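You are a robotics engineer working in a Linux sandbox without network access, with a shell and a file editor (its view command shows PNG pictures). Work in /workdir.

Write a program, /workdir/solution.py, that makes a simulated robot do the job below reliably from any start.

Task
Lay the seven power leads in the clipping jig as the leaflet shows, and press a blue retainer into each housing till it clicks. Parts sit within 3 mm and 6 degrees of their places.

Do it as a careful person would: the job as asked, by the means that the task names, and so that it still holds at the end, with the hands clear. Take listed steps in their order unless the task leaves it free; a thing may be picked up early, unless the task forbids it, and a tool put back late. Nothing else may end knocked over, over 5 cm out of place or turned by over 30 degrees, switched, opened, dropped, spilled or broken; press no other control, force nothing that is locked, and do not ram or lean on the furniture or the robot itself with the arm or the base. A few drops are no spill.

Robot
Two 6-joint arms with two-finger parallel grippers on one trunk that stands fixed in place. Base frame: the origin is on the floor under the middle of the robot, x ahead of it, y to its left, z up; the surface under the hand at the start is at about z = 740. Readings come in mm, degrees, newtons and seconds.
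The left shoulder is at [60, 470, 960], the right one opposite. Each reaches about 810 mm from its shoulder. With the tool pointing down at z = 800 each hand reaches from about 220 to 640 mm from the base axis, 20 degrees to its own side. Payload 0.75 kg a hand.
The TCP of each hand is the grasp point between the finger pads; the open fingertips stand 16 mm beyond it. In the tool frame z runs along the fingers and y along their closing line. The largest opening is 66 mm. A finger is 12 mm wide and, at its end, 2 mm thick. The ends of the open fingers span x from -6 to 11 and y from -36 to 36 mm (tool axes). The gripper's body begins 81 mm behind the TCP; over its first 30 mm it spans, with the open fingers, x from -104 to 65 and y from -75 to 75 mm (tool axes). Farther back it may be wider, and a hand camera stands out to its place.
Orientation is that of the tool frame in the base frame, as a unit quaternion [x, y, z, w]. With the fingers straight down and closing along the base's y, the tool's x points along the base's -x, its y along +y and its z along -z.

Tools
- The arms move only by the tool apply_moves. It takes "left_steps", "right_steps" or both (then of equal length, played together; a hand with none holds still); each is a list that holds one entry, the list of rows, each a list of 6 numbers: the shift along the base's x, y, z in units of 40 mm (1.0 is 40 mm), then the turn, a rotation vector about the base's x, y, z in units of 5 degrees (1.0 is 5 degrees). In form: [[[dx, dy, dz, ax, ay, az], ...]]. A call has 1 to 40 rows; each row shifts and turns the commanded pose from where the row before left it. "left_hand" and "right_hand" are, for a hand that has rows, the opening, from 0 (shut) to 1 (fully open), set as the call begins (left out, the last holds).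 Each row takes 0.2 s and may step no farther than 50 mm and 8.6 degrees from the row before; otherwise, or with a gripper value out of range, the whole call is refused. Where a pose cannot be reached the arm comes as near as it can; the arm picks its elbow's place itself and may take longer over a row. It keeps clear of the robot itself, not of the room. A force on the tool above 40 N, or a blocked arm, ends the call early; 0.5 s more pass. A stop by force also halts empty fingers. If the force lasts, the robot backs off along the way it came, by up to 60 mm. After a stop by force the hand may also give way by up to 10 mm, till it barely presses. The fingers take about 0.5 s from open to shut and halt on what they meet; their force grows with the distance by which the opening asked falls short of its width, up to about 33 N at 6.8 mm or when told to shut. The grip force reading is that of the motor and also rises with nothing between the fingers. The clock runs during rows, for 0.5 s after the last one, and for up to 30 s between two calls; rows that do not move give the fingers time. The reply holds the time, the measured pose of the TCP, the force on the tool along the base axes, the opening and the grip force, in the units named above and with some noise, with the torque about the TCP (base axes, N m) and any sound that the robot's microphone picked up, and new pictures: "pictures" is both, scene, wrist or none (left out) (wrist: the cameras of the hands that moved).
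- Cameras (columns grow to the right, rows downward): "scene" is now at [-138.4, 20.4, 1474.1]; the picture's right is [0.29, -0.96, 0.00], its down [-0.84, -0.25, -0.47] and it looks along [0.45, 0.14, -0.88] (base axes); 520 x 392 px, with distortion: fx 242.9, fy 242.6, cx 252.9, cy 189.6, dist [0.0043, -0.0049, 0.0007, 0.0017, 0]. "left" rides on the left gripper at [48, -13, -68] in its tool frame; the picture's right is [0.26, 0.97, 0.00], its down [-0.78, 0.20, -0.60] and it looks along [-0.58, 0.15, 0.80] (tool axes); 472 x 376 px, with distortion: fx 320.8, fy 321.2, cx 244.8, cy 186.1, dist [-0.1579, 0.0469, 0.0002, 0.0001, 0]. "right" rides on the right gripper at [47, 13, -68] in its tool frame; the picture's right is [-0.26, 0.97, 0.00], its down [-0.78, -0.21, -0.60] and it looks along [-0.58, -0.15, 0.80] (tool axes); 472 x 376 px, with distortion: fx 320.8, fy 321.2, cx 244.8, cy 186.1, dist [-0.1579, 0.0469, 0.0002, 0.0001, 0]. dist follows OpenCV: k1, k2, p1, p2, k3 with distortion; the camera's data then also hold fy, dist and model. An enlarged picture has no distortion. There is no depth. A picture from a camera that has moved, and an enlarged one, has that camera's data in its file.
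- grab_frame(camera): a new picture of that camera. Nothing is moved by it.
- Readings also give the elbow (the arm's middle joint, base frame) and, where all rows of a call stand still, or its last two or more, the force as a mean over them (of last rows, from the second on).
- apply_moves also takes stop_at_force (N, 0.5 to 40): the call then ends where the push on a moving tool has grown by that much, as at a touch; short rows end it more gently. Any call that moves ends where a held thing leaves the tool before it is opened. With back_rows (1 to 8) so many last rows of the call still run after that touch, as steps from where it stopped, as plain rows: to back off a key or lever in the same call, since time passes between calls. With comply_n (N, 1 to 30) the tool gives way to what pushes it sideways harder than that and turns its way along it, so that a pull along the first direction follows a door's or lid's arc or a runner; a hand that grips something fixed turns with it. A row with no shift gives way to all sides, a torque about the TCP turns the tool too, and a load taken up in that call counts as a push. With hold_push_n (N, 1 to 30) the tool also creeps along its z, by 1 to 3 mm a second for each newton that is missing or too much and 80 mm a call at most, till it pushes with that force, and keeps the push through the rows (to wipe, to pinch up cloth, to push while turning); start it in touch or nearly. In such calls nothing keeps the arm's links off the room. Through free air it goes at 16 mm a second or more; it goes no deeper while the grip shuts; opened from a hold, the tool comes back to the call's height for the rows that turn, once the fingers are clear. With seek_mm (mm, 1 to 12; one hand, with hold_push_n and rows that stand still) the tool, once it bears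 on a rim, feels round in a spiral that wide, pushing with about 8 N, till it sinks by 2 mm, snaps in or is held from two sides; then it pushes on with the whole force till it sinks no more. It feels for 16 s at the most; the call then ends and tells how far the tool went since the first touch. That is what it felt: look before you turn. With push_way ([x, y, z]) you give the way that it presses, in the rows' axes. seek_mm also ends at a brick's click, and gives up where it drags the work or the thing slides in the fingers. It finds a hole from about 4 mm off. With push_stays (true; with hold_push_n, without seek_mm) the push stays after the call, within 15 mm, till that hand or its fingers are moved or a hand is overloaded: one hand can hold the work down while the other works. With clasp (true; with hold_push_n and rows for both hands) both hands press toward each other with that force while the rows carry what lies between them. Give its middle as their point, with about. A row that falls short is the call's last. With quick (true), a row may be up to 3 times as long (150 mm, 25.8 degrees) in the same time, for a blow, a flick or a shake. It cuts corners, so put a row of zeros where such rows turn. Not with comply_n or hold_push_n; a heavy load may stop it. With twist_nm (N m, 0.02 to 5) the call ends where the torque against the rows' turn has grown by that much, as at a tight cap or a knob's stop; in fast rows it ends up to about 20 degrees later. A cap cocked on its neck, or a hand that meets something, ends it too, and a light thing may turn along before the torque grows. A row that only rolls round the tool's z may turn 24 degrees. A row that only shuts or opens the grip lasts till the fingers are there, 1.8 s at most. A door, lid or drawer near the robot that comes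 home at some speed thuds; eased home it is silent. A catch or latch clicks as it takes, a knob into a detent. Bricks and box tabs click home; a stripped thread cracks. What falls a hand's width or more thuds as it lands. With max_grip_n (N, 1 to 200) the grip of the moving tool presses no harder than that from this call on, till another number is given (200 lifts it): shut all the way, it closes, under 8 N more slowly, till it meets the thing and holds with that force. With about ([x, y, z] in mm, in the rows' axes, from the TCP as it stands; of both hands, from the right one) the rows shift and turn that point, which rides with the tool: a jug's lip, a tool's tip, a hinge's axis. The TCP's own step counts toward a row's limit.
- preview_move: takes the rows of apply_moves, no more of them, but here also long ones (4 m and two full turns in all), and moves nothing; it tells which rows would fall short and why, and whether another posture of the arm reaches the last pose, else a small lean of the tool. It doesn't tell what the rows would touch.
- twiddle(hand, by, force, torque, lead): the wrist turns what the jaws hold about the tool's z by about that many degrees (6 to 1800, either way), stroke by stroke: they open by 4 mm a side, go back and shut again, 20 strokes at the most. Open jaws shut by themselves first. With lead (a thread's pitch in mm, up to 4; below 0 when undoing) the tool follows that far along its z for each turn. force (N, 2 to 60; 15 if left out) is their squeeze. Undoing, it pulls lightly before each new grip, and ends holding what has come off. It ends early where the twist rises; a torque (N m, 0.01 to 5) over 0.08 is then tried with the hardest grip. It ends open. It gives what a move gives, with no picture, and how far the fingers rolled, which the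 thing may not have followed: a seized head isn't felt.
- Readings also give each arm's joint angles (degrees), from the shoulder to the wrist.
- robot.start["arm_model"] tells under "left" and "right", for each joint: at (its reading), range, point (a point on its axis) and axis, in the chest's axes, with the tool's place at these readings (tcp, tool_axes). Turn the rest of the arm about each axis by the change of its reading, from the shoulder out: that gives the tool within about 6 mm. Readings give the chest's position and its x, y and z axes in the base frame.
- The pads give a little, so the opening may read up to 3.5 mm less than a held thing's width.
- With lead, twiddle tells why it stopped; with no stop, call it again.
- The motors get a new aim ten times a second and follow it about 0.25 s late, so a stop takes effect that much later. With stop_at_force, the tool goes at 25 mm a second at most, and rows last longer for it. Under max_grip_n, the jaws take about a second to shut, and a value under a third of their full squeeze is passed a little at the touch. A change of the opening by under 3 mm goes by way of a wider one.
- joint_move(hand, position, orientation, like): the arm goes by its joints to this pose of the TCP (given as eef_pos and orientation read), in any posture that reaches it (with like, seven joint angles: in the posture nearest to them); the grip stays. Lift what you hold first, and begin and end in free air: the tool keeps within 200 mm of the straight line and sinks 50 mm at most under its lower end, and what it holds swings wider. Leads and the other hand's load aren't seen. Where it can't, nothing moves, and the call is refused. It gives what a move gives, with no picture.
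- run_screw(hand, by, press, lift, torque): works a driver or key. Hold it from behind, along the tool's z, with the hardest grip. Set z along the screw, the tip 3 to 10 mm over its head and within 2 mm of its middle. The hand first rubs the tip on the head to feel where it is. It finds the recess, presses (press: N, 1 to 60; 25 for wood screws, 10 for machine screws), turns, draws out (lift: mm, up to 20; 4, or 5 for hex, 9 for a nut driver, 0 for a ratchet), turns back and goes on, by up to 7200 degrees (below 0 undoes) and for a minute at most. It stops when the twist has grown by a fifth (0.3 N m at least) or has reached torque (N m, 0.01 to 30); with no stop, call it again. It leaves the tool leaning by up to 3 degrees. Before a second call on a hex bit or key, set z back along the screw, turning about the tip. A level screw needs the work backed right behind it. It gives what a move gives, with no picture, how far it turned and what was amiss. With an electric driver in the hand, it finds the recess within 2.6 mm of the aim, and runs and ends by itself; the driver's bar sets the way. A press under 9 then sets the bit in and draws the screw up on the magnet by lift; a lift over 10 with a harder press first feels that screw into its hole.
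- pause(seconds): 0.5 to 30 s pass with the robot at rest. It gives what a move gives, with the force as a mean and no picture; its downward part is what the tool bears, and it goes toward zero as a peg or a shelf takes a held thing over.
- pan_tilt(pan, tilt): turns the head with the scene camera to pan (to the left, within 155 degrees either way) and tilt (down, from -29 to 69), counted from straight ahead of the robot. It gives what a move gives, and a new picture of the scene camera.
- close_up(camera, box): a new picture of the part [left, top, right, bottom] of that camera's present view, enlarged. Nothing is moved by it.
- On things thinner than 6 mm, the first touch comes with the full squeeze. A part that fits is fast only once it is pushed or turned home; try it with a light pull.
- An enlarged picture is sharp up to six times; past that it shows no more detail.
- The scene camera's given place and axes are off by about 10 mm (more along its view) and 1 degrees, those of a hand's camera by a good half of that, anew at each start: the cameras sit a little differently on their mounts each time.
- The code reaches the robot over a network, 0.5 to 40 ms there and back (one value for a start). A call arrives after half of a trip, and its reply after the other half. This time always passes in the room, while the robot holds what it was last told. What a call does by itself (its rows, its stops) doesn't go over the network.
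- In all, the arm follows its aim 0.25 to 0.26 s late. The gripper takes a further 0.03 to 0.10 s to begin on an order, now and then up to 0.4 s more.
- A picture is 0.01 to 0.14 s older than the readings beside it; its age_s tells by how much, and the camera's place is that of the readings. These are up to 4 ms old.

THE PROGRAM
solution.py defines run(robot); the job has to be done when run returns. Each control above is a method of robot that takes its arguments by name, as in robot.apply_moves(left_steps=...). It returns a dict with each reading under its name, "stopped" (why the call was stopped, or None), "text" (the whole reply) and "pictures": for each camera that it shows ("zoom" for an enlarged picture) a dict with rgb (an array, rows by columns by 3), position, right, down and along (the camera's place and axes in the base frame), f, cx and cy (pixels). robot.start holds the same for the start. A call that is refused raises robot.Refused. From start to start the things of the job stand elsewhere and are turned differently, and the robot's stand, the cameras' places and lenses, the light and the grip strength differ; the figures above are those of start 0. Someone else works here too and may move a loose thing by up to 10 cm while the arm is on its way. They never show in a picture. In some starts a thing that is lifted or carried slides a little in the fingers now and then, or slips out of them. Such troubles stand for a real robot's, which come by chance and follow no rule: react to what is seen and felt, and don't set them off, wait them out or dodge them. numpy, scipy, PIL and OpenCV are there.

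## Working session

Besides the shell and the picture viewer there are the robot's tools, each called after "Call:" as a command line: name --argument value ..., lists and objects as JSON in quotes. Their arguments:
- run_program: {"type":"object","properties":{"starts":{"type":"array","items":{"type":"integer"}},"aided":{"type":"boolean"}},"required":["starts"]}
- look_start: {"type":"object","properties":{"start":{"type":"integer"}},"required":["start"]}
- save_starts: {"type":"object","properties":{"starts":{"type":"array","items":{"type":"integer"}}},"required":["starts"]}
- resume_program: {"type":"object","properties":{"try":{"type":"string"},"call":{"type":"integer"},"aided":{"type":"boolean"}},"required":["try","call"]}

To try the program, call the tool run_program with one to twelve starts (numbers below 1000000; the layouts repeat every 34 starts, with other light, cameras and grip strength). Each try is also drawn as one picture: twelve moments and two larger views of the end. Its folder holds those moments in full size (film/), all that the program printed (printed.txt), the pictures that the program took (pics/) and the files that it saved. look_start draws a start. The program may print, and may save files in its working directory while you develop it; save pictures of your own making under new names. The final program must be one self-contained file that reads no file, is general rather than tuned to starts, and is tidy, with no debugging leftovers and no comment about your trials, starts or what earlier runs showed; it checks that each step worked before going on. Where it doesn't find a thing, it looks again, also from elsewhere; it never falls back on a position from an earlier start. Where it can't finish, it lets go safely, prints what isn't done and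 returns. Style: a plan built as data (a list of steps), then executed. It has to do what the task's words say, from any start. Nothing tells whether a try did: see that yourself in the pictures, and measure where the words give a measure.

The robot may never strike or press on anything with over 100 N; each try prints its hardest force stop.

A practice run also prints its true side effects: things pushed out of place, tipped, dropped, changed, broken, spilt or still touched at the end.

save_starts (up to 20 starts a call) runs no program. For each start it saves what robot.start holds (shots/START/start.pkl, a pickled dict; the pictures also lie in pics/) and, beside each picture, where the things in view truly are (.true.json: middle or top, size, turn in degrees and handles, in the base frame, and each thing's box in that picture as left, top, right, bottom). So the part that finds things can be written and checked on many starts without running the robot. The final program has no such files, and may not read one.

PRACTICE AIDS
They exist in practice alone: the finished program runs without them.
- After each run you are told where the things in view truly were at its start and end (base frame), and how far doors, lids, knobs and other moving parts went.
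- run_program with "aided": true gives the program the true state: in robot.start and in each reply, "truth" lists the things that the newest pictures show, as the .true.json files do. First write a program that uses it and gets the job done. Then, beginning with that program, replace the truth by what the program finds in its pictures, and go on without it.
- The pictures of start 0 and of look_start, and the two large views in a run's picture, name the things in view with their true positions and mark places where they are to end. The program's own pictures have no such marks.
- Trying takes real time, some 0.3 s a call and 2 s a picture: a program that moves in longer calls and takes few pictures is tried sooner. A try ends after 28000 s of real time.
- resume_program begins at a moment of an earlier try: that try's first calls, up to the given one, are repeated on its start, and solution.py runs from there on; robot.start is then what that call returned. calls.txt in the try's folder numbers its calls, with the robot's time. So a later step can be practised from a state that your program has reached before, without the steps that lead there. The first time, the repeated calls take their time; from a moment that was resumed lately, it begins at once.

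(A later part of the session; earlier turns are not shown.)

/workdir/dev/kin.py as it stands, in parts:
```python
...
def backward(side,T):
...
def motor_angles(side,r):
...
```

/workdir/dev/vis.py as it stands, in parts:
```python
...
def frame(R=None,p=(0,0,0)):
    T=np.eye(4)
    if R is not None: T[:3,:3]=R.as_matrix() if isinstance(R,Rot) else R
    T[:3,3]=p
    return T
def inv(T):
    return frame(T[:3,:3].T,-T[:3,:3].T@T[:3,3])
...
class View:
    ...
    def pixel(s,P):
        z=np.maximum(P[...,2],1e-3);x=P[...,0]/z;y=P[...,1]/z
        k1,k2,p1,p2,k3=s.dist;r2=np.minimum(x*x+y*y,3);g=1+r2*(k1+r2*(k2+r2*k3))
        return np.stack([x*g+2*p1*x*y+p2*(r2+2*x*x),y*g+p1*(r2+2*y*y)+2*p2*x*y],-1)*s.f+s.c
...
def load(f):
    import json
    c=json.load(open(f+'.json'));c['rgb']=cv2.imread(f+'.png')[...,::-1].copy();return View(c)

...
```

```bash
cd /workdir; cat > /tmp/r10.py <<'E'
import sys;sys.path.insert(0,'dev')
exec(open('dev/vis.py').read());exec(open('dev/kin.py').read())
import pickle
np.set_printoptions(suppress=True,precision=2,linewidth=170,floatmode='fixed',sign=' ')
log=pickle.load(open('runs/012_start5/log.pkl','rb'))
h='right'
q0=backward(h,frame(Rot.from_euler('y',-30,degrees=True)*Rot.from_quat([0,1,0,0]),(540,-120,830)))
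t=0
for i,(j,q,r) in enumerate(log):
    m=motor_angles(h,r)
    print(j,'%5.2f'%(q-q0)[j%10],m-q,'%.1f'%(r['clock']-t))
    t=r['clock']
E
python3 /tmp/r10.py
```

```text
3  0.15 [-0.05  0.44 -0.06  0.53  0.37 -0.37] 2.4
3  0.30 [-0.05  0.44  0.01  0.32  0.30 -0.40] 0.7
3  0.45 [-0.06  0.45  0.06  0.17  0.24 -0.39] 0.8
3  0.60 [-0.05  0.46  0.46 -0.05 -0.28 -0.07] 0.7
3  0.75 [-0.07  0.47  0.55  0.28 -0.36 -0.36] 0.7
3  0.90 [-0.07  0.48  0.55  0.22 -0.31 -0.35] 0.8
3  1.05 [-0.07  0.48  0.56  0.07 -0.31 -0.35] 0.7
3  0.90 [-0.08  0.48  0.58  0.22 -0.31 -0.35] 0.8
3  0.75 [-0.07  0.50  0.58  0.38 -0.27 -0.39] 0.7
3  0.60 [-0.08  0.50  0.57  0.41 -0.16 -0.49] 0.7
3  0.45 [-0.07  0.50  0.58  0.50 -0.16 -0.47] 0.8
3  0.30 [-0.07  0.49  0.59  0.66 -0.12 -0.47] 0.7
3  0.15 [-0.07  0.50  0.55  0.79 -0.02 -0.48] 0.7
3  0.00 [-0.07  0.51  0.54  0.94 -0.01 -0.48] 0.8
4  0.15 [-0.03  0.62  0.39  0.85 -0.05 -0.44] 0.7
4  0.30 [ 0.00  0.62  0.37  0.19  0.17 -0.23] 0.7
4  0.45 [-0.03  0.66  0.31  0.25  0.02 -0.26] 0.8
4  0.60 [-0.03  0.68  0.30  0.17 -0.11 -0.18] 0.7
4  0.75 [-0.03  0.67  0.35  0.17 -0.28 -0.17] 0.8
4  0.90 [-0.05  0.68  0.34  0.23 -0.04 -0.39] 0.7
4  1.05 [-0.05  0.68  0.35  0.23 -0.16 -0.36] 0.7
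4  0.90 [-0.06  0.68  0.36  0.23 -0.01 -0.36] 0.8
4  0.75 [-0.06  0.68  0.36  0.23  0.14 -0.36] 0.7
4  0.60 [-0.05  0.68  0.38  0.14  0.07 -0.18] 0.7
4  0.45 [-0.05  0.70  0.37  0.14  0.22 -0.18] 0.8
4  0.30 [-0.05  0.70  0.37  0.14  0.37 -0.18] 0.7
4  0.15 [-0.05  0.70  0.38  0.14  0.50 -0.18] 0.7
4  0.00 [-0.04  0.71  0.39  0.16  0.35 -0.16] 0.8
2  0.20 [-0.05  0.70  0.15  0.23  0.19 -0.18] 0.7
2  0.40 [-0.05  0.73  0.11  0.31  0.14 -0.07] 0.7
2  0.60 [-0.05  0.74  0.34  0.14 -0.14  0.15] 0.8
2  0.80 [-0.05  0.73  0.20  0.03  0.13  0.22] 0.7
2  1.00 [-0.03  0.75  0.06  0.05  0.19  0.22] 0.7
2  1.20 [-0.05  0.75  0.14  0.04  0.04  0.24] 0.8
2  1.40 [-0.04  0.75 -0.04  0.15  0.07 -0.30] 0.7
2  1.20 [-0.03  0.77  0.15  0.22  0.09 -0.29] 0.7
2  1.00 [-0.05  0.75  0.42  0.36  0.02 -0.33] 0.8
2  0.80 [-0.04  0.75  0.62  0.35  0.01 -0.26] 0.7
2  0.60 [-0.04  0.74  0.73  0.34  0.01 -0.27] 0.8
2  0.40 [-0.06  0.75  0.64  0.46  0.20 -0.45] 0.7
2  0.20 [-0.06  0.73  0.66  0.52  0.27 -0.50] 0.7
2  0.00 [-0.06  0.76  0.67  0.22  0.00 -0.17] 0.8
13  0.15 [-0.04  0.78  0.47  0.32  0.19 -0.17] 1.3
13  0.30 [-0.04  0.78  0.46  0.25  0.17 -0.19] 1.1
13  0.45 [-0.04  0.78  0.46  0.30  0.15 -0.08] 1.2
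13  0.60 [-0.05  0.77  0.47  0.14  0.02 -0.07] 1.1
13  0.75 [-0.06  0.83  0.40 -0.02  0.07  0.03] 1.1
13  0.90 [-0.05  0.83  0.44 -0.09  0.06  0.50] 1.2
13  1.05 [-0.03  0.83  0.46  0.31  0.14  0.02] 1.1
13  0.90 [-0.04  0.84  0.44  0.34  0.08  0.01] 1.1
13  0.75 [-0.05  0.85  0.35  0.22  0.34  0.11] 1.2
13  0.60 [-0.07  0.86  0.31  0.44  0.13 -0.07] 1.1
13  0.45 [-0.05  0.86  0.31  0.23  0.10 -0.17] 1.1
13  0.30 [-0.05  0.86  0.32  0.06  0.11  0.20] 1.2
13  0.15 [-0.06  0.87  0.31  0.20  0.03  0.45] 1.1
13  0.00 [-0.05  0.87  0.35  0.26  0.03  0.12] 1.1
14  0.15 [-0.06  0.87  0.36  0.18 -0.12  0.03] 1.2
14  0.30 [-0.04  0.88  0.55 -0.05 -0.19  0.39] 1.1
14  0.45 [-0.05  0.89  0.51 -0.07  0.04  0.61] 1.1
14  0.60 [-0.04  0.89  0.52  0.05 -0.00  0.34] 1.2
14  0.75 [-0.03  0.86  0.54  0.35 -0.08 -0.07] 1.1
14  0.90 [-0.04  0.87  0.52  0.15  0.04  0.23] 1.2
14  1.05 [-0.04  0.88  0.51  0.22  0.05  0.09] 1.1
14  0.90 [-0.04  0.88  0.45  0.24 -0.02  0.18] 1.1
14  0.75 [-0.04  0.89  0.45  0.38  0.16 -0.16] 1.2
14  0.60 [-0.04  0.88  0.38  0.38  0.24 -0.05] 1.1
14  0.45 [-0.05  0.88  0.34  0.11  0.28  0.58] 1.1
14  0.30 [-0.03  0.90  0.34  0.29  0.08 -0.04] 1.2
14  0.15 [-0.03  0.89  0.35  0.44  0.17 -0.29] 1.1
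14  0.00 [-0.04  0.90  0.32  0.15 -0.03  0.32] 1.1
```

```bash
mkdir -p /workdir/dev/src; cd /workdir/dev/src; cat > 1_geometry.py <<'E'
"""Lays seven power leads in the clipping jig and presses a retainer into each housing.

Lengths are in millimetres, angles in degrees, poses are 4 x 4 matrices. Places are kept in
the jig's frame: its origin lies on the plate, at the foot of the stop bar, in the middle
nest; x points away from the robot and z up.
"""
from dataclasses import dataclass
from itertools import product

import cv2
import numpy as np
from scipy.spatial import ConvexHull
from scipy.spatial.transform import Rotation


# ---------------------------------------------------------------- rigid motions

def frame(rotation=np.eye(3), place=(0, 0, 0)):
    pose = np.eye(4)
    pose[:3, :3], pose[:3, 3] = rotation, place
    return pose


def shift(x=0, y=0, z=0):
    return frame(place=(x, y, z))


def turn(axis, angle):
    i, j = {"x": (1, 2), "y": (2, 0), "z": (0, 1)}[axis]
    cos, sin = np.cos(np.radians(angle)), np.sin(np.radians(angle))
    pose = np.eye(4)
    pose[i, i], pose[i, j], pose[j, i], pose[j, j] = cos, -sin, sin, cos
    return pose


def inverse(pose):
    return frame(pose[:3, :3].T, -pose[:3, :3].T @ pose[:3, 3])


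def carry(pose, points):
    return np.asarray(points, float) @ pose[:3, :3].T + pose[:3, 3]


def motion(change):
    """The pose for a shift and a rotation vector."""
    return frame(Rotation.from_rotvec(change[3:], degrees=True).as_matrix(), change[:3])


def difference(start, end):
    """The shift and the rotation vector that lead from start to end, in the axes of start."""
    pose = inverse(start) @ end
    return np.r_[pose[:3, 3], Rotation.from_matrix(pose[:3, :3]).as_rotvec(degrees=True)]


def heading(pose):
    return np.degrees(np.arctan2(pose[1, 0], pose[0, 0]))


def distance(first, second):
    return np.linalg.norm(first[:3, 3] - second[:3, 3])


def slopes(function, at):
    """The Jacobian of a vector function."""
    middle = function(at)
    return np.stack([(function(at + step) - middle) / 0.01 for step in np.eye(len(at)) * 0.01], 1)


def spread(*deviations):
    """The covariance of independent errors."""
    return np.diag(np.square(np.array(deviations, float)))


# ---------------------------------------------------------------- shapes

class Shape:
    """A union of convex parts, with its sharp edges cut into short pieces."""

    def __init__(self, parts, piece=3.0):
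        self.parts = [np.asarray(part, float) for part in parts]
        faces = [np.unique(ConvexHull(part).equations.round(6) + 0.0, axis=0) for part in self.parts]
        most = max(map(len, faces))
        self.faces = np.array([np.resize(planes, (most, 4)) for planes in faces])
        corners = np.vstack(self.parts)
        self.middle = (corners.min(0) + corners.max(0)) / 2
        edges = []
        for part, planes in zip(self.parts, faces):
            on = np.abs(part @ planes[:, :3].T + planes[:, 3]) < 1e-3
            for i, j in zip(*np.triu_indices(len(part), 1)):
                length = np.linalg.norm(part[i] - part[j])
                if (on[i] & on[j]).sum() >= 2 and length > 1.4:
                    count = max(1, round(length / (piece if length < 100 else 3 * piece)))
                    edges += pieces(part[i], part[j], count, 0.4 / length, 1 - 0.4 / length)
        self.edges = self.sharp(np.array(edges))

    def sharp(self, edges):
        """Drops the edges that are doubled, buried or lie within a flat face."""
        middles, along = edges.mean(1), edges[:, 1] - edges[:, 0]
        first = np.cross(along, (0.31, 0.52, 0.79))
        first, second = (v / np.linalg.norm(v, axis=1)[:, None] for v in (first, np.cross(along, first)))
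        filled = sum(self.contains(middles + 0.03 * (np.cos(a) * first + np.sin(a) * second))
                     for a in np.arange(72) * np.pi / 36)
        single = np.isin(np.arange(len(edges)), np.unique(middles.round(2), axis=0, return_index=True)[1])
        return edges[single & (np.abs(filled - 36) > 2) & (filled < 70)]

    def contains(self, points, margin=0.0):
        return (self.faces[..., :3] @ points.T + self.faces[..., 3:] < margin).all(1).any(0)

    def hides(self, points, eye, margin=-0.02):
        outside = self.faces[..., :3] @ points.T + self.faces[..., 3:] - margin
        rate = self.faces[..., :3] @ (eye - points).T
        crossing = -outside / np.where(rate == 0, 1e-9, rate)
        enters = np.where(rate < 0, crossing, 0).max(1).clip(0)
        leaves = np.where(rate >= 0, crossing, 1).min(1).clip(None, 1)
        return (leaves > enters).any(0)


def pieces(start, end, count, first, last):
    points = start + np.linspace(first, last, count + 1)[:, None] * (end - start)
    return list(zip(points[:-1], points[1:]))


def block(x, y, z):
    return np.array(list(product(x, y, z)), float)


def jig_shape():
    parts = [block((0, 7.3), (-136.9, 136.9), (0, 14.5)), block(PLATE_X, PLATE_Y, (TABLE, 0))]
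    rail = ((11.35, 0), (16, 0), (16, 7.33), (13.15, 7.33), (11.35, 4.83))
    hook = ((-37, 0), (-41, 0), (-41, 4.3), (-38.6, 4.3), (-37, 2.22))
    for nest, side in product(NESTS, (-1, 1)):
        middle = nest * NEST_PITCH
        parts.append([(x, middle + side * y, z) for x in (-37, 0) for y, z in rail])
        parts.append([(x, middle + side * y, z) for y in (8.6, 16) for x, z in hook])
    return Shape(parts)


def housing_shape():
    """The origin is the middle of the rear face's lower edge; x points to the nose."""
    return Shape([block((0, 14), (-11, 11), (0, 5.7)), block((0, 14), (-11, 11), (14.9, 16.6)),
                  block((0, 14), (-11, -8.5), (5.7, 14.9)), block((0, 14), (8.5, 11), (5.7, 14.9)),
                  block((14, 36), (-10, 10), (0, 16.6)), block((6.5, 11.6), (-4.75, 4.75), (16.6, 20.3)),
                  block((11.6, 31.7), (-3.3, 3.3), (16.6, 18.7))])


def retainer_shape():
    """The origin lies under the middle of the body's front face; x points along the prongs."""
    prongs = [np.vstack([block((0, 10.7), (a, b), (0, 8)), block((12,), (a + 1, b - 1), (1, 7))])
              for a, b in ((-8, -4.6), (-1.55, 1.55), (4.6, 8))]
    return Shape([block((-9, 0), (-10, 10), (0.1, 7.9))] + prongs, piece=2.5)


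def finger_shape(side):
    """One finger in the tool's axes, with its pad at y = 0; its edges are those of its outline."""
    corners = np.array([(4.84, 0, 16), (-4.84, 0, 16), (4.84, 1.46, 16), (-4.84, 1.46, 16), (-30.6, 7, -56),
                        (-30.6, 33, -56), (19.4, 33, -56), (30.6, 7, -56)]) * (1, side, 1) - (0, 0.26 * side, 0)
    shape = Shape([corners], piece=30)
    shape.edges = np.array(pieces(corners[0], corners[1], 4, 0.1, 0.9) + pieces(corners[1], corners[4], 9, 0.025, 0.5)
                           + pieces(corners[2], corners[6], 7, 0.025, 0.375))
    return shape


NESTS, NEST_PITCH = range(-3, 4), 40
PLATE_X, PLATE_Y = (-169.7, 8), (-140.3, 140.3)
TABLE, REST = -6.0, 4.0             # heights of the table and of the retainers' rest
TABLE_IN_BASE = 740
JIG, HOUSING, RETAINER = jig_shape(), housing_shape(), retainer_shape()
FINGERS = {side: finger_shape(side) for side in (-1, 1)}
TIP, TIP_HALF_WIDTH = 16, 4.84      # the fingertips' place along the tool's z, and their extent along its x
FULL_OPENING = 66
SEATED = shift(z=6.3)               # a retainer that is home, in its housing's frame


def nest_pose(nest):
    return shift(-36.5, nest * NEST_PITCH)


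def ground(x, y):
    on_plate = PLATE_X[0] < x < PLATE_X[1] and PLATE_Y[0] < y < PLATE_Y[1]
    return 0.0 if on_plate else TABLE

E
cat > 2_pictures.py <<'E'

# ---------------------------------------------------------------- fitting shapes to pictures

class Picture:
    """A camera's picture. `pose` is the camera's pose in the jig's frame, once that is known."""

    def __init__(self, data):
        self.soft = cv2.GaussianBlur(data["rgb"].astype(np.float32), (0, 0), 0.7)
        self.size = np.array(self.soft.shape[1::-1])
        self.focal = np.array([data["f"], data.get("fy", data["f"])])
        self.centre = np.array([data["cx"], data["cy"]])
        self.distortion = data.get("dist", (0, 0, 0, 0, 0))
        axes = Rotation.from_matrix(np.array([data["right"], data["down"], data["along"]]).T)
        self.pose = frame(axes.as_matrix(), data["position"])
        self.screens = []           # (shape, pose in the camera's frame) of what stands in the line of sight

    def pixels(self, points):
        depth = np.maximum(points[..., 2], 1e-3)
        x, y = points[..., 0] / depth, points[..., 1] / depth
        k1, k2, p1, p2, k3 = self.distortion
        r2 = np.minimum(x * x + y * y, 3)
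        gain = 1 + r2 * (k1 + r2 * (k2 + r2 * k3))
        bent = [x * gain + 2 * p1 * x * y + p2 * (r2 + 2 * x * x), y * gain + p1 * (r2 + 2 * y * y) + 2 * p2 * x * y]
        return np.stack(bent, -1) * self.focal + self.centre

    def holds(self, pixels, margin=3):
        return ((pixels > margin) & (pixels < self.size - 1 - margin)).all(-1)

    def shows(self, points, screens):
        """Which points, given in the camera's frame, are in the picture and behind none of the screens."""
        seen = self.holds(self.pixels(points)) & (points[:, 2] > 10)
        for shape, pose in screens:
            back = inverse(pose)
            seen[seen] = ~shape.hides(carry(back, points[seen]), back[:3, 3], 0.6)
        return seen

    def visible_edges(self, shape, pose):
        screens = [(other, at) for other, at in self.screens if other is not shape or distance(at, pose) > 12]
        ends = self.pixels(carry(pose, shape.edges))
        edges = shape.edges[np.linalg.norm(ends[:, 1] - ends[:, 0], axis=1) > 1.5]
        for end in (0, 1):
            edges = edges[self.shows(carry(pose, edges[:, end]), screens)]
            edges = edges[~shape.hides(edges[:, end], inverse(pose)[:3, 3])]
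        return edges

    def match(self, ends, reach):
        """For edges given in pixels: their normals, the way to the best contrast in reach, and its weight."""
        along = ends[:, 1] - ends[:, 0]
        normals = along[:, ::-1] * (-1, 1) / np.linalg.norm(along, axis=1)[:, None]
        offsets = np.arange(-reach - 1, reach + 1.01, 0.5)
        points = (ends[:, 0, None, None] + np.linspace(0.05, 0.95, 7)[:, None, None] * along[:, None, None]
                  + offsets[:, None] * normals[:, None, None]).reshape(-1, len(offsets), 2).astype(np.float32)
        colours = cv2.remap(self.soft, points, None, cv2.INTER_LINEAR, borderMode=cv2.BORDER_REPLICATE)
        colours = colours.reshape(len(ends), 7, -1, 3).mean(1)
        contrast = np.linalg.norm(colours[:, 2:] - colours[:, :-2], axis=2) / (colours.mean((1, 2))[:, None] + 30)
        before, here, after, offsets = contrast[:, :-2], contrast[:, 1:-1], contrast[:, 2:], offsets[2:-2]
        weights = np.where((here >= before) & (here > after) & (here > 0.012), here / (here + 0.05), 0)
        best = np.arange(len(ends)), (weights * np.exp(-(offsets / reach) ** 2)).argmax(1)
        bend = np.minimum(before[best] - 2 * here[best] + after[best], -1e-9)
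        ways = offsets[best[1]] + 0.25 * (before[best] - after[best]) / bend
        return normals, np.where(weights[best] > 0, ways, 0), weights[best]

    def direction_maps(self, blur):
        """For twelve directions, how much edge of that direction lies near each pixel."""
        image = cv2.GaussianBlur(self.soft, (0, 0), 0.6 + blur / 8)
        gx, gy = cv2.Sobel(image, cv2.CV_32F, 1, 0) / 8, cv2.Sobel(image, cv2.CV_32F, 0, 1) / 8
        xx, xy, yy = (gx * gx).sum(2), (gx * gy).sum(2), (gy * gy).sum(2)
        contrast = np.sqrt(xx + yy) / (cv2.GaussianBlur(image.mean(2), (0, 0), 6) + 30)
        strength, direction = contrast / (contrast + 0.03), 0.5 * np.arctan2(2 * xy, xx - yy)
        maps = [strength * np.square(np.square(np.square(np.cos(direction - k * np.pi / 12)))) for k in range(12)]
        return np.array([cv2.GaussianBlur(cv2.dilate(m, disc(blur)), (0, 0), blur / 2) for m in maps])


def disc(diameter):
    return cv2.getStructuringElement(cv2.MORPH_ELLIPSE, (diameter | 1, diameter | 1))


def search(picture, shape, prior, doubt, blurs):
    """The pose near the prior, in the camera's frame, at which the shape's edges best meet the picture's."""
    edges = picture.visible_edges(shape, prior)
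    if len(edges) < 6:
        return prior
    edges = edges[np.linspace(0, len(edges) - 1, min(len(edges), 160)).astype(int)]
    along = np.diff(picture.pixels(carry(prior, edges)), axis=1)[:, 0]
    directions = np.rint(np.arctan2(along[:, 0], -along[:, 1]) * 12 / np.pi).astype(int) % 12
    random, count = np.random.default_rng(0), 2500
    scale = np.linalg.cholesky(doubt).T
    swarm = np.vstack([np.zeros(6), random.normal(size=(2 * count, 6))])
    for blur in blurs:
        maps = picture.direction_maps(blur)
        blank = maps.mean()
        for _ in range(3):
            changes = swarm @ scale
            rotations = prior[:3, :3] @ Rotation.from_rotvec(changes[:, 3:], degrees=True).as_matrix()
            points = edges.mean(1) @ rotations.transpose(0, 2, 1) + carry(prior, changes[:, :3])[:, None]
            pixels = np.rint(picture.pixels(points.astype(np.float32))).astype(int)
            inside = picture.holds(pixels, 0)
            pixels *= inside[..., None]
            scores = np.where(inside, maps[directions, pixels[..., 1], pixels[..., 0]], blank).mean(1)
            elite = swarm[np.argsort(0.002 * np.square(swarm).sum(1) - scores)[:count // 50]]
            a, b, c = elite[random.integers(len(elite), size=(3, count))]
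            swarm = np.vstack([elite, a + random.uniform(0, 0.8, (count, 1)) * (b - c)
                               + random.normal(size=(count, 6)) * 0.01 * blur])
    return prior @ motion(swarm[0] @ scale)


@dataclass
class Fit:
    pose: np.ndarray        # in the camera's frame
    change: np.ndarray      # from the prior to that pose
    doubt: np.ndarray       # its covariance
    support: float          # the share of the visible edges that the picture bears out
    edges: int


def fit(picture, shape, prior, doubt, blurs=(), reaches=(5, 3, 2, 2)):
    """Fits a shape to the picture's edges; prior and doubt tell where it is expected in the camera's frame."""
    pose = search(picture, shape, prior, doubt, blurs) if blurs else prior
    certainty = np.linalg.inv(doubt)
    for reach in reaches:
        edges = picture.visible_edges(shape, pose)
        if len(edges) < 6:
            return Fit(prior, np.zeros(6), doubt, 0.0, 0)
        normals, ways, weights = picture.match(picture.pixels(carry(pose, edges)), reach)
        jacobian = slopes(lambda c: (picture.pixels(carry(pose @ motion(c), edges.mean(1))) * normals).sum(1),
                          np.zeros(6))
        pull, step = certainty @ difference(prior, pose), np.zeros(6)
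        for share in (0.8, 0.55, 0.4, 0.3, 0.28, 0.28):
            trust = weights / (1 + np.square((ways - jacobian @ step) / max(0.6, share * reach))) ** 2
            covariance = np.linalg.inv(jacobian.T @ (jacobian * trust[:, None]) + certainty)
            step = covariance @ (jacobian.T @ (trust * ways) - pull)
        pose = pose @ motion(step)
    support = np.mean((weights > 0) & (np.abs(ways - jacobian @ step) < 1.2))
    return Fit(pose, difference(prior, pose), covariance, support, len(edges))

E
cat > 3_finding.py <<'E'

# ---------------------------------------------------------------- finding loose things by colour and outline

class Overhead:
    """A picture redrawn on the plate's plane, a cell to the millimetre; rows run along x, columns along y."""

    def __init__(self, picture, x, y):
        self.corner = np.array([x[0], y[0]], float).round()
        self.eye = picture.pose[:3, 3]
        rows, columns = np.mgrid[:int(x[1] - x[0]), :int(y[1] - y[0])]
        points = np.stack([rows + self.corner[0], columns + self.corner[1], 0 * rows], -1)
        points = carry(inverse(picture.pose), points)
        self.rgb = cv2.remap(picture.soft, picture.pixels(points).astype(np.float32), None, cv2.INTER_LINEAR)
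        self.seen = picture.shows(points.reshape(-1, 3), picture.screens[:2]).reshape(rows.shape)
        self.level = np.median(self.rgb.min(2)[self.seen]) if self.seen.any() else 255.0
        yellow = self.rgb[..., 1] - self.rgb[..., 2]
        self.wires = cv2.dilate(cv2.morphologyEx(yellow, cv2.MORPH_TOPHAT, disc(9)), disc(3))

    def cells(self, points):
        """The row and column at which points appear."""
        along = points - self.eye
        return self.eye[:2] - along[..., :2] * self.eye[2] / np.minimum(along[..., 2:], -1) - self.corner

    def point(self, cell, height):
        """The point of the given height that appears in a cell."""
        return self.eye + (np.r_[cell + self.corner, 0] - self.eye) * (1 - height / self.eye[2])

    def white(self):
        return (self.rgb.min(2) - min(1.42 * self.level, (self.level + 255) / 2)) / (0.15 * self.level + 3)

    def blue(self):
        red, green, blue = self.rgb.transpose(2, 0, 1)
        return (np.minimum(blue - green, 0.55 * (blue - red)) - 12 - 0.3 * self.level) / 8

    def outline_match(self, evidence, shape, pose, slack):
        """How well the shape's outline fits the evidence within the slack, and the pose moved to the best place."""
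        corners = [self.cells(carry(pose, part)) for part in shape.parts]
        low = np.floor(np.vstack(corners).min(0)) - 4
        size = (np.vstack(corners).max(0) + 5 - low).astype(int)
        if size.max() > 200:
            return 0.0, pose
        inside = np.zeros(size * 2, np.uint8)
        for part in corners:
            cv2.fillConvexPoly(inside, cv2.convexHull(((part - low)[:, ::-1] * 32 + 8).astype(np.int32)), 255, shift=4)
        inside = cv2.resize(inside, None, fx=0.5, fy=0.5, interpolation=cv2.INTER_AREA).astype(np.float32) / 255
        template = 2 * inside - cv2.dilate(inside, disc(7))
        window = cv2.warpAffine(evidence, np.float32([[1, 0, slack - low[1]], [0, 1, slack - low[0]]]),
                                (size[1] + 2 * slack, size[0] + 2 * slack), flags=cv2.INTER_NEAREST)
        scores = cv2.matchTemplate(window, template, cv2.TM_CCORR) / np.abs(template).sum()
        offset = np.array(np.unravel_index(scores.argmax(), scores.shape)) - slack
        middle = carry(pose, shape.middle)
        return scores.max(), frame(place=self.point(self.cells(middle) + offset, middle[2]) - middle) @ pose

    def wire_match(self, pose):
        """How clearly a yellow wire leaves a housing of this pose, from 0 to 1."""
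        lengths, bends = np.meshgrid(np.arange(4, 40, 3), np.linspace(-0.2, 0.2, 9))
        points = carry(pose, np.stack([-lengths, 4.5 + bends * lengths, 3 + 0 * lengths], -1))
        cells = self.cells(points)[..., ::-1].astype(np.float32)
        return (cv2.remap(self.wires, cells, None, cv2.INTER_LINEAR) / (0.3 * self.level + 15)).clip(0, 1).mean(1).max()


def sightings(overhead, kind):
    """The poses of all the things of a kind that an overhead view shows, the clearest first."""
    evidence = (kind.colour(overhead).clip(-1, 1) * overhead.seen).astype(np.float32)
    solid = cv2.morphologyEx(evidence, cv2.MORPH_OPEN, disc(kind.thinnest)).clip(0)
    blobs = cv2.GaussianBlur(solid, (0, 0), 6) - cv2.GaussianBlur(solid, (0, 0), 20)
    peaks = np.argwhere((blobs == cv2.dilate(blobs, np.ones((25, 25)))) & (blobs > 0.25))

    def rated(pose, slack):
        score, pose = overhead.outline_match(evidence, kind.shape, pose, slack)
        return score - (0.4 * (1 - overhead.wire_match(pose)) if kind.wired else 0), pose

    found = []
    for cell in sorted(peaks, key=lambda cell: -blobs[tuple(cell)])[:30]:
        guesses = []
        for height, yaw in product(kind.heights(*(cell + overhead.corner)), range(-180, 180, 15)):
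            middle = overhead.point(cell, height + kind.shape.middle[2])
            guesses.append(rated(shift(*middle) @ turn("z", yaw) @ shift(*-kind.shape.middle), 10))
        _, pose = max(guesses, key=lambda guess: guess[0] + 0.02 * guess[1][0, 0])
        centred = shift(*carry(pose, kind.shape.middle))
        found.append(max((rated(centred @ turn("z", yaw) @ inverse(centred) @ pose, 3) for yaw in range(-10, 11, 2)),
                         key=lambda guess: guess[0]))
    kept = []
    for score, pose in sorted(found, key=lambda guess: -guess[0]):
        if score > 0.5 and all(kind.apart(pose, other) > 17 for _, other in kept):
            kept.append((score, pose))
    return kept


@dataclass(eq=False)
class Kind:
    name: str
    shape: Shape
    colour: callable
    thinnest: int           # anything of its colour that is thinner than this is not part of it
    wired: bool
    supports: tuple         # heights it may lie at, other than the ground's

    def heights(self, x, y):
        return (ground(x, y),) + self.supports

    def apart(self, first, second):
        return np.linalg.norm((carry(first, self.shape.middle) - carry(second, self.shape.middle))[:2])


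LEAD = Kind("lead", HOUSING, Overhead.white, 5, True, ())
CLIP = Kind("retainer", RETAINER, Overhead.blue, 1, False, (REST,))


def stitch(tiles):
    """Joins enlarged pictures that one camera took from one place."""
    focal = tiles[0]["f"]
    boxes = np.array([(np.array([(0, 0), tile["rgb"].shape[1::-1]]) - (tile["cx"], tile["cy"])) * focal / tile["f"]
                      for tile in tiles])
    centre, size = -boxes.min((0, 1)), np.ptp(boxes, axis=(0, 1)).astype(int)
    total = np.zeros((size[1], size[0], 4), np.float32)
    for tile, box in zip(tiles, boxes):
        warp = np.c_[np.eye(2) * focal / tile["f"], box[0] + centre]
        total += cv2.warpAffine(np.dstack([tile["rgb"], np.ones(tile["rgb"].shape[:2])]).astype(np.float32), warp, size)
    return Picture(dict(tiles[0], rgb=total[..., :3] / np.maximum(total[..., 3:], 1e-3), cx=centre[0], cy=centre[1]))


def camera_doubt(pose, shifts, turns):
    """The covariance of a pose in a camera's frame that comes of the doubt about the camera's own pose."""
    jacobian = slopes(lambda change: difference(pose, motion(change) @ pose), np.zeros(6))
    return jacobian @ spread(*[shifts] * 3, *[turns] * 3) @ jacobian.T


def locate_jig(picture):
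    """From a scene picture in the base frame: the jig's pose in that frame and the camera's in the jig's."""
    stated, plate_height = picture.pose, TABLE_IN_BASE - TABLE
    picture.pose = shift(z=-plate_height) @ stated
    overhead = Overhead(picture, (200, 800), (-400, 550))
    brightness = overhead.rgb.max(2)
    dark = (overhead.seen & (brightness > 5) & (brightness < 0.7 * np.median(brightness[overhead.seen])))
    dark, size = dark.astype(np.float32), np.array([np.ptp(PLATE_Y), np.ptp(PLATE_X)], int)
    fill = 2 * cv2.boxFilter(dark, -1, size, normalize=False) - cv2.boxFilter(dark, -1, size + 40, normalize=False)
    x, y = np.unravel_index(fill.argmax(), fill.shape) + overhead.corner
    guess = shift(x - np.mean(PLATE_X), y, plate_height)
    prior, own = inverse(stated) @ guess, spread(25, 25, 1, 0.05, 0.05, 2)
    found = fit(picture, JIG, prior, spread(6, 6, 0, 0, 0, 2) + camera_doubt(prior, 8, 0.4), blurs=(15, 9, 5, 2))
    found = fit(picture, JIG, found.pose, own + camera_doubt(prior, 15, 1), reaches=(3, 2, 2))
    if found.support < 0.5:
        raise Setback("the jig is not to be seen")
    change = own @ np.linalg.solve(own + camera_doubt(prior, 10, 0.8), difference(prior, found.pose))
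    return guess @ motion(change), inverse(found.pose)


class Setback(Exception):
    """A step went wrong in a way that a fresh attempt may cure."""

E
cat > ../dbg.py <<'E'
import pickle, json, sys, time
np.set_printoptions(suppress=True,precision=2,linewidth=170)
def sketch(p,items,sc=2,gamma=0.7,crop=None):
    im=((p.soft[...,::-1].clip(0,255)/255.)**gamma*255).astype(np.uint8)
    im=cv2.resize(im,None,fx=sc,fy=sc,interpolation=cv2.INTER_CUBIC)
    for (shape,T),col in zip(items,[(0,0,255),(0,200,0),(255,0,255),(0,255,255)]*19):
        for a,b in p.pixels(carry(T,p.visible_edges(shape,T))):
            f=lambda u:tuple(np.round(((u+0.5)*sc-0.5)*16).astype(int).tolist())
            cv2.line(im,f(a),f(b),col,1,cv2.LINE_AA,4)
    return im
E
cat > ../t_scene.py <<'E'
import glob
for f in sorted(glob.glob('/workdir/dev/src/[123]_*.py'))+['/workdir/dev/dbg.py']: exec(compile(open(f).read(),f,'exec'))
for s in map(int,sys.argv[1:]):
    log=pickle.load(open(f'/workdir/runs/008_start{s}/log.pkl','rb'))
    t=time.time()
    p=stitch([e[3]['pictures']['zoom'] for e in log if e[0]=='zoom'])
    jig,p.pose=locate_jig(p);t1=time.time()
    print(s,'jig',jig[:3,3],round(heading(jig),2),'cam',p.pose[:3,3],'support',fit(p,JIG,inverse(p.pose),spread(*[1]*6)).support)
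    o=Overhead(p,(-420,260),(-560,560));items=[(JIG,inverse(p.pose))]
    truth=json.load(open(f'/workdir/shots/{s}/pics/000_scene.true.json'))
    truth=truth if isinstance(truth,list) else truth['things']
    for kind,nm,off in((LEAD,'power lead',(6.5,0,0)),(CLIP,'power lead retainer',(1.5,0,0))):
        for sc,T in sightings(o,kind):
            c=carry(jig@T,off)
            b=min((x for x in truth if x['name']==nm),key=lambda x:np.linalg.norm(np.array(x['middle'])[:2]-c[:2]))
            print('  ',kind.name,'%.2f'%sc,T[:3,3].round(),round(heading(T)),'err',(c[:2]-b['middle'][:2]).round(),round(heading(jig@T)-b['turn']-90))
            items.append((kind.shape,inverse(p.pose)@T))
    print('t',t1-t,time.time()-t1)
    cv2.imwrite(f'/tmp/s{s}.png',sketch(p,items,1.3))
E
cd /workdir; head -c 700 shots/5/pics/000_scene.true.json; echo; python3 dev/t_scene.py 5 14
```

```text
{"time_s": 0.0, "things": [{"name": "power lead", "centre": [445.0, 333.0, 750.0], "size": [22.0, 20.0, 59.0], "yaw": -90.0, "tilt": 90, "foot_top_z": [740.0, 761.0], "box": [222, 212, 244, 245]}, {"name": "power lead", "centre": [393.0, 411.0, 750.0], "size": [22.0, 20.0, 59.0], "yaw": -57.0, "tilt": 90, "foot_top_z": [740.0, 761.0], "box": [213, 215, 219, 251]}, {"name": "power lead", "centre": [511.0, 403.0, 750.0], "size": [22.0, 20.0, 59.0], "yaw": -80.0, "tilt": 90, "foot_top_z": [740.0, 761.0], "box": [219, 196, 236, 227]}, {"name": "power lead", "centre": [473.0, -34.0, 750.0], "size": [22.0, 20.0, 59.0], "yaw": -99.0, "tilt": 90, "foot_top_z": [740.0, 761.0], "box": [316, 236, 338, 
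5 jig [553.26 137.31 746.  ] -0.51 cam [-672.49 -137.81  744.07] support 0.8740671641791045Traceback (most recent call last):
  File "/workdir/dev/t_scene.py", line 15, in <module>
    b=min((x for x in truth if x['name']==nm),key=lambda x:np.linalg.norm(np.array(x['middle'])[:2]-c[:2]))
  File "/workdir/dev/t_scene.py", line 15, in <lambda>
    b=min((x for x in truth if x['name']==nm),key=lambda x:np.linalg.norm(np.array(x['middle'])[:2]-c[:2]))
                                                                                   ~^^^^^^^^^^
KeyError: 'middle'
```

```bash
cd /workdir; sed -i "s/\['middle'\]/['centre']/g; s/\['turn'\]/['yaw']/" dev/t_scene.py; python3 dev/t_scene.py 5 14 7 8 10 17 | awk '/lead|retainer/{printf "%s%s %s e%s%s%s%s; ", substr($1,1,1),$2,$(NF-5),$(NF-3),$(NF-2),$(NF-1)," " $NF; next}{print "\n" $0}'
```

```text
5 jig [553.26 137.31 746.  ] -0.51 cam [-672.49 -137.81  744.07] support 0.8740671641791045
l0.97 -6.] eerr[-2.-8.] -2; l0.97 -6.] eerr[-2.-7.] -2; l0.96 -6.] eerr[-2.-7.] -3; l0.95 -6.] eerr[-5.-7.] -1; l0.91 -6.] eerr[-7.-7.] -2; l0.78 -6.] eerr[-5.-9.] -2; l0.72 21 e[-6.-10.] -6; r0.74 0 e[1.-4.] -5; r0.73 -6 e[1.-6.] -3; r0.73 6 e[2.-3.] 0; r0.73 2 e[2.-3.] -4; r0.73 0 e[2.-3.] -3; r0.72 0 e[3.-3.] -2; r0.70 6 e[3.-2.] 0; 
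t 1.0441639423370361 1.2021653652191162

14 jig [508.3  141.58 746.04] -0.66 cam [-623.94 -142.85  739.9 ] support 0.8429752066115702
l0.94 11 e[2.-3.] 0; l0.93 0 e[4.-5.] -3; l0.92 0 e[3.-4.] -1; l0.90 -6.] eerr[-1.-4.] -3; l0.79 -6.] eerr[-2.-3.] -3; l0.68 -6.] eerr[-3.-4.] -6; l0.64 -6.] eerr[-1.-4.] -3; 
t 0.9820370674133301 0.968693733215332

7 jig [561.29   0.24 746.14] 0.15 cam [-678.63    7.12  730.61] support 0.8621673003802282
l0.96 -6.] eerr[3.5.] 0; l0.94 -6.] eerr[3.4.] 1; l0.93 -6.] eerr[4.5.] 1; l0.92 -6.] eerr[4.4.] 0; l0.82 -6.] eerr[4.4.] 1; l0.77 -6.] eerr[5.6.] -2; l0.75 -6.] eerr[5.6.] -3; l0.51 -6.] eerr[-86.161.] -9; r0.80 -6.] eerr[9.5.] 0; r0.79 -6.] eerr[10.5.] -1; r0.79 -6.] eerr[9.5.] 3; r0.78 -6.] eerr[10.7.] 0; r0.78 -6.] eerr[10.6.] 4; r0.78 -6.] eerr[11.3.] -1; r0.78 -6.] eerr[9.6.] 3; 
t 0.9451601505279541 1.2033991813659668

8 jig [657.82  37.38 746.2 ] -0.13 cam [-779.1   -34.45  724.22] support 0.8047169811320755
l0.95 -6 e[1.-8.] 0; l0.94 -2 e[1.-8.] 2; l0.92 -15 e[1.-8.] 1; l0.86 4 e[1.-8.] -1; l0.84 -6.] eerr[-1.-8.] -3; l0.80 -6.] eerr[-1.-6.] -2; l0.79 4 e[1.-8.] -2; l0.54 -6.] eerr[-84.186.] 16; r0.75 0 e[7.-7.] 3; r0.75 0 e[9.-5.] 2; r0.73 -4 e[7.-7.] 0; r0.73 0 e[8.-7.] 6; r0.73 -2 e[9.-6.] 5; r0.72 0 e[8.-7.] 3; r0.71 -9 e[8.-8.] 3; 
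t 0.988088846206665 0.9320986270904541

10 jig [594.97  53.37 745.63] 0.05 cam [-714.14  -47.75  782.04] support 0.8369462770970783
l0.97 -6.] eerr[-12.8.] 0; l0.96 -6.] eerr[-14.7.] 0; l0.95 -6.] eerr[-12.8.] -1; l0.83 -6.] eerr[-11.8.] -1; l0.77 -6.] eerr[-14.9.] -5; l0.76 -6.] eerr[-14.8.] -2; l0.68 -6.] eerr[-10.7.] -2; l0.54 -6.] eerr[-56.180.] 16; r0.79 -6.] eerr[-1.8.] 1; r0.78 -6.] eerr[-1.8.] -2; r0.78 -6.] eerr[-1.10.] -2; r0.78 -6.] eerr[-1.12.] 1; r0.77 -6.] eerr[-1.12.] -1; r0.77 -6.] eerr[-1.13.] 1; r0.76 -6.] eerr[-1.7.] 4; 
t 0.9243800640106201 1.2321245670318604

17 jig [509.23   7.91 745.91] 0.06 cam [-632.72   -2.17  753.12] support 0.8226415094339623
l0.97 -4 e[1.11.] 1; l0.97 6 e[2.12.] 1; l0.93 -17 e[3.13.] 1; l0.88 -2 e[2.12.] 0; l0.87 4 e[2.13.] 0; l0.82 -36 e[3.12.] 0; l0.72 13 e[3.13.] -2; l0.59 10 e[49.217.] 15; 
t 0.9790134429931641 1.0449903011322021
```

```bash
cd /workdir; cat > /tmp/j.py <<'E'
import glob
for f in sorted(glob.glob('/workdir/dev/src/[123]_*.py'))+['/workdir/dev/dbg.py']: exec(compile(open(f).read(),f,'exec'))
out={}
for s in range(20):
    d=pickle.load(open(f'shots/{s}/start.pkl','rb'))
    p=Picture(d['pictures']['scene'])
    th=json.load(open(f'shots/{s}/pics/000_scene.true.json'))['things']
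    r=np.array([t['centre'] for t in th if t['name']=='power lead retainer'])
    L=np.array([t['centre'] for t in th if t['name']=='power lead'])
    try: jig,c=locate_jig(p)
    except Setback: jig=np.eye(4)
    print(s,'jig',jig[:2,3].round(),'ret',r.mean(0)[:2].round(),'leads x',L[:,0].min(),L[:,0].max(),'y',np.sort(L[:,1]).astype(int))
E
python3 /tmp/j.py
```

```text
0 jig [647. 148.] ret [383.  94.] leads x 467.0 661.0 y [-165 -152  -86  -40  306  411  449]
1 jig [504. 100.] ret [269. 170.] leads x 340.0 636.0 y [-231 -214 -149  -67  288  339  344]
2 jig [547. 141.] ret [342. 210.] leads x 431.0 626.0 y [-155 -100  -91  -28  318  395  467]
3 jig [500. 134.] ret [274.  95.] leads x 345.0 582.0 y [-183 -113  -92  -31  333  397  453]
4 jig [559. 147.] ret [326. 103.] leads x 412.0 647.0 y [-163  -93  -72  -32  354  364  455]
5 jig [540. 137.] ret [314.  78.] leads x 393.0 659.0 y [-160  -88  -44  -34  333  403  411]
6 jig [551.  36.] ret [313. -28.] leads x 381.0 588.0 y [-275 -199 -196 -122  207  318  335]
7 jig [555.  -0.] ret [302.  77.] leads x 396.0 661.0 y [-290 -264 -205 -191  158  232  313]
8 jig [640.  37.] ret [445.  60.] leads x 549.0 716.0 y [-245 -217 -193 -123  232  246  325]
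9 jig [500. 130.] ret [283. 108.] leads x 379.0 606.0 y [-167 -111  -99  -40  321  337  393]
10 jig [607.  54.] ret [371.  89.] leads x 480.0 634.0 y [-276 -214 -210 -141  235  282  349]
11 jig [560. 176.] ret [318. 236.] leads x 428.0 620.0 y [-116  -69  -64   15  361  426  441]
12 jig [541. -15.] ret [302. 104.] leads x 407.0 619.0 y [-331 -286 -218 -201  185  239  296]
13 jig [493.  47.] ret [248.  78.] leads x 376.0 602.0 y [-275 -231 -168  -71  236  280  324]
14 jig [504. 145.] ret [263.  59.] leads x 403.0 591.0 y [-179  -84  -80  -15  307  353  419]
15 jig [536.  86.] ret [324. 223.] leads x 405.0 644.0 y [-211 -154 -154  -95  221  341  401]
16 jig [503.  49.] ret [317.  52.] leads x 406.0 593.0 y [-255 -249 -198 -120  210  258  354]
17 jig [490.   9.] ret [ 280. -114.] leads x 344.0 569.0 y [-291 -260 -220 -173  150  256  265]
18 jig [473.  54.] ret [254. -11.] leads x 364.0 496.0 y [-269 -217 -191 -142  218  300  358]
19 jig [477.  38.] ret [263.   1.] leads x 370.0 617.0 y [-239 -225 -124 -124  271  273  357]
```

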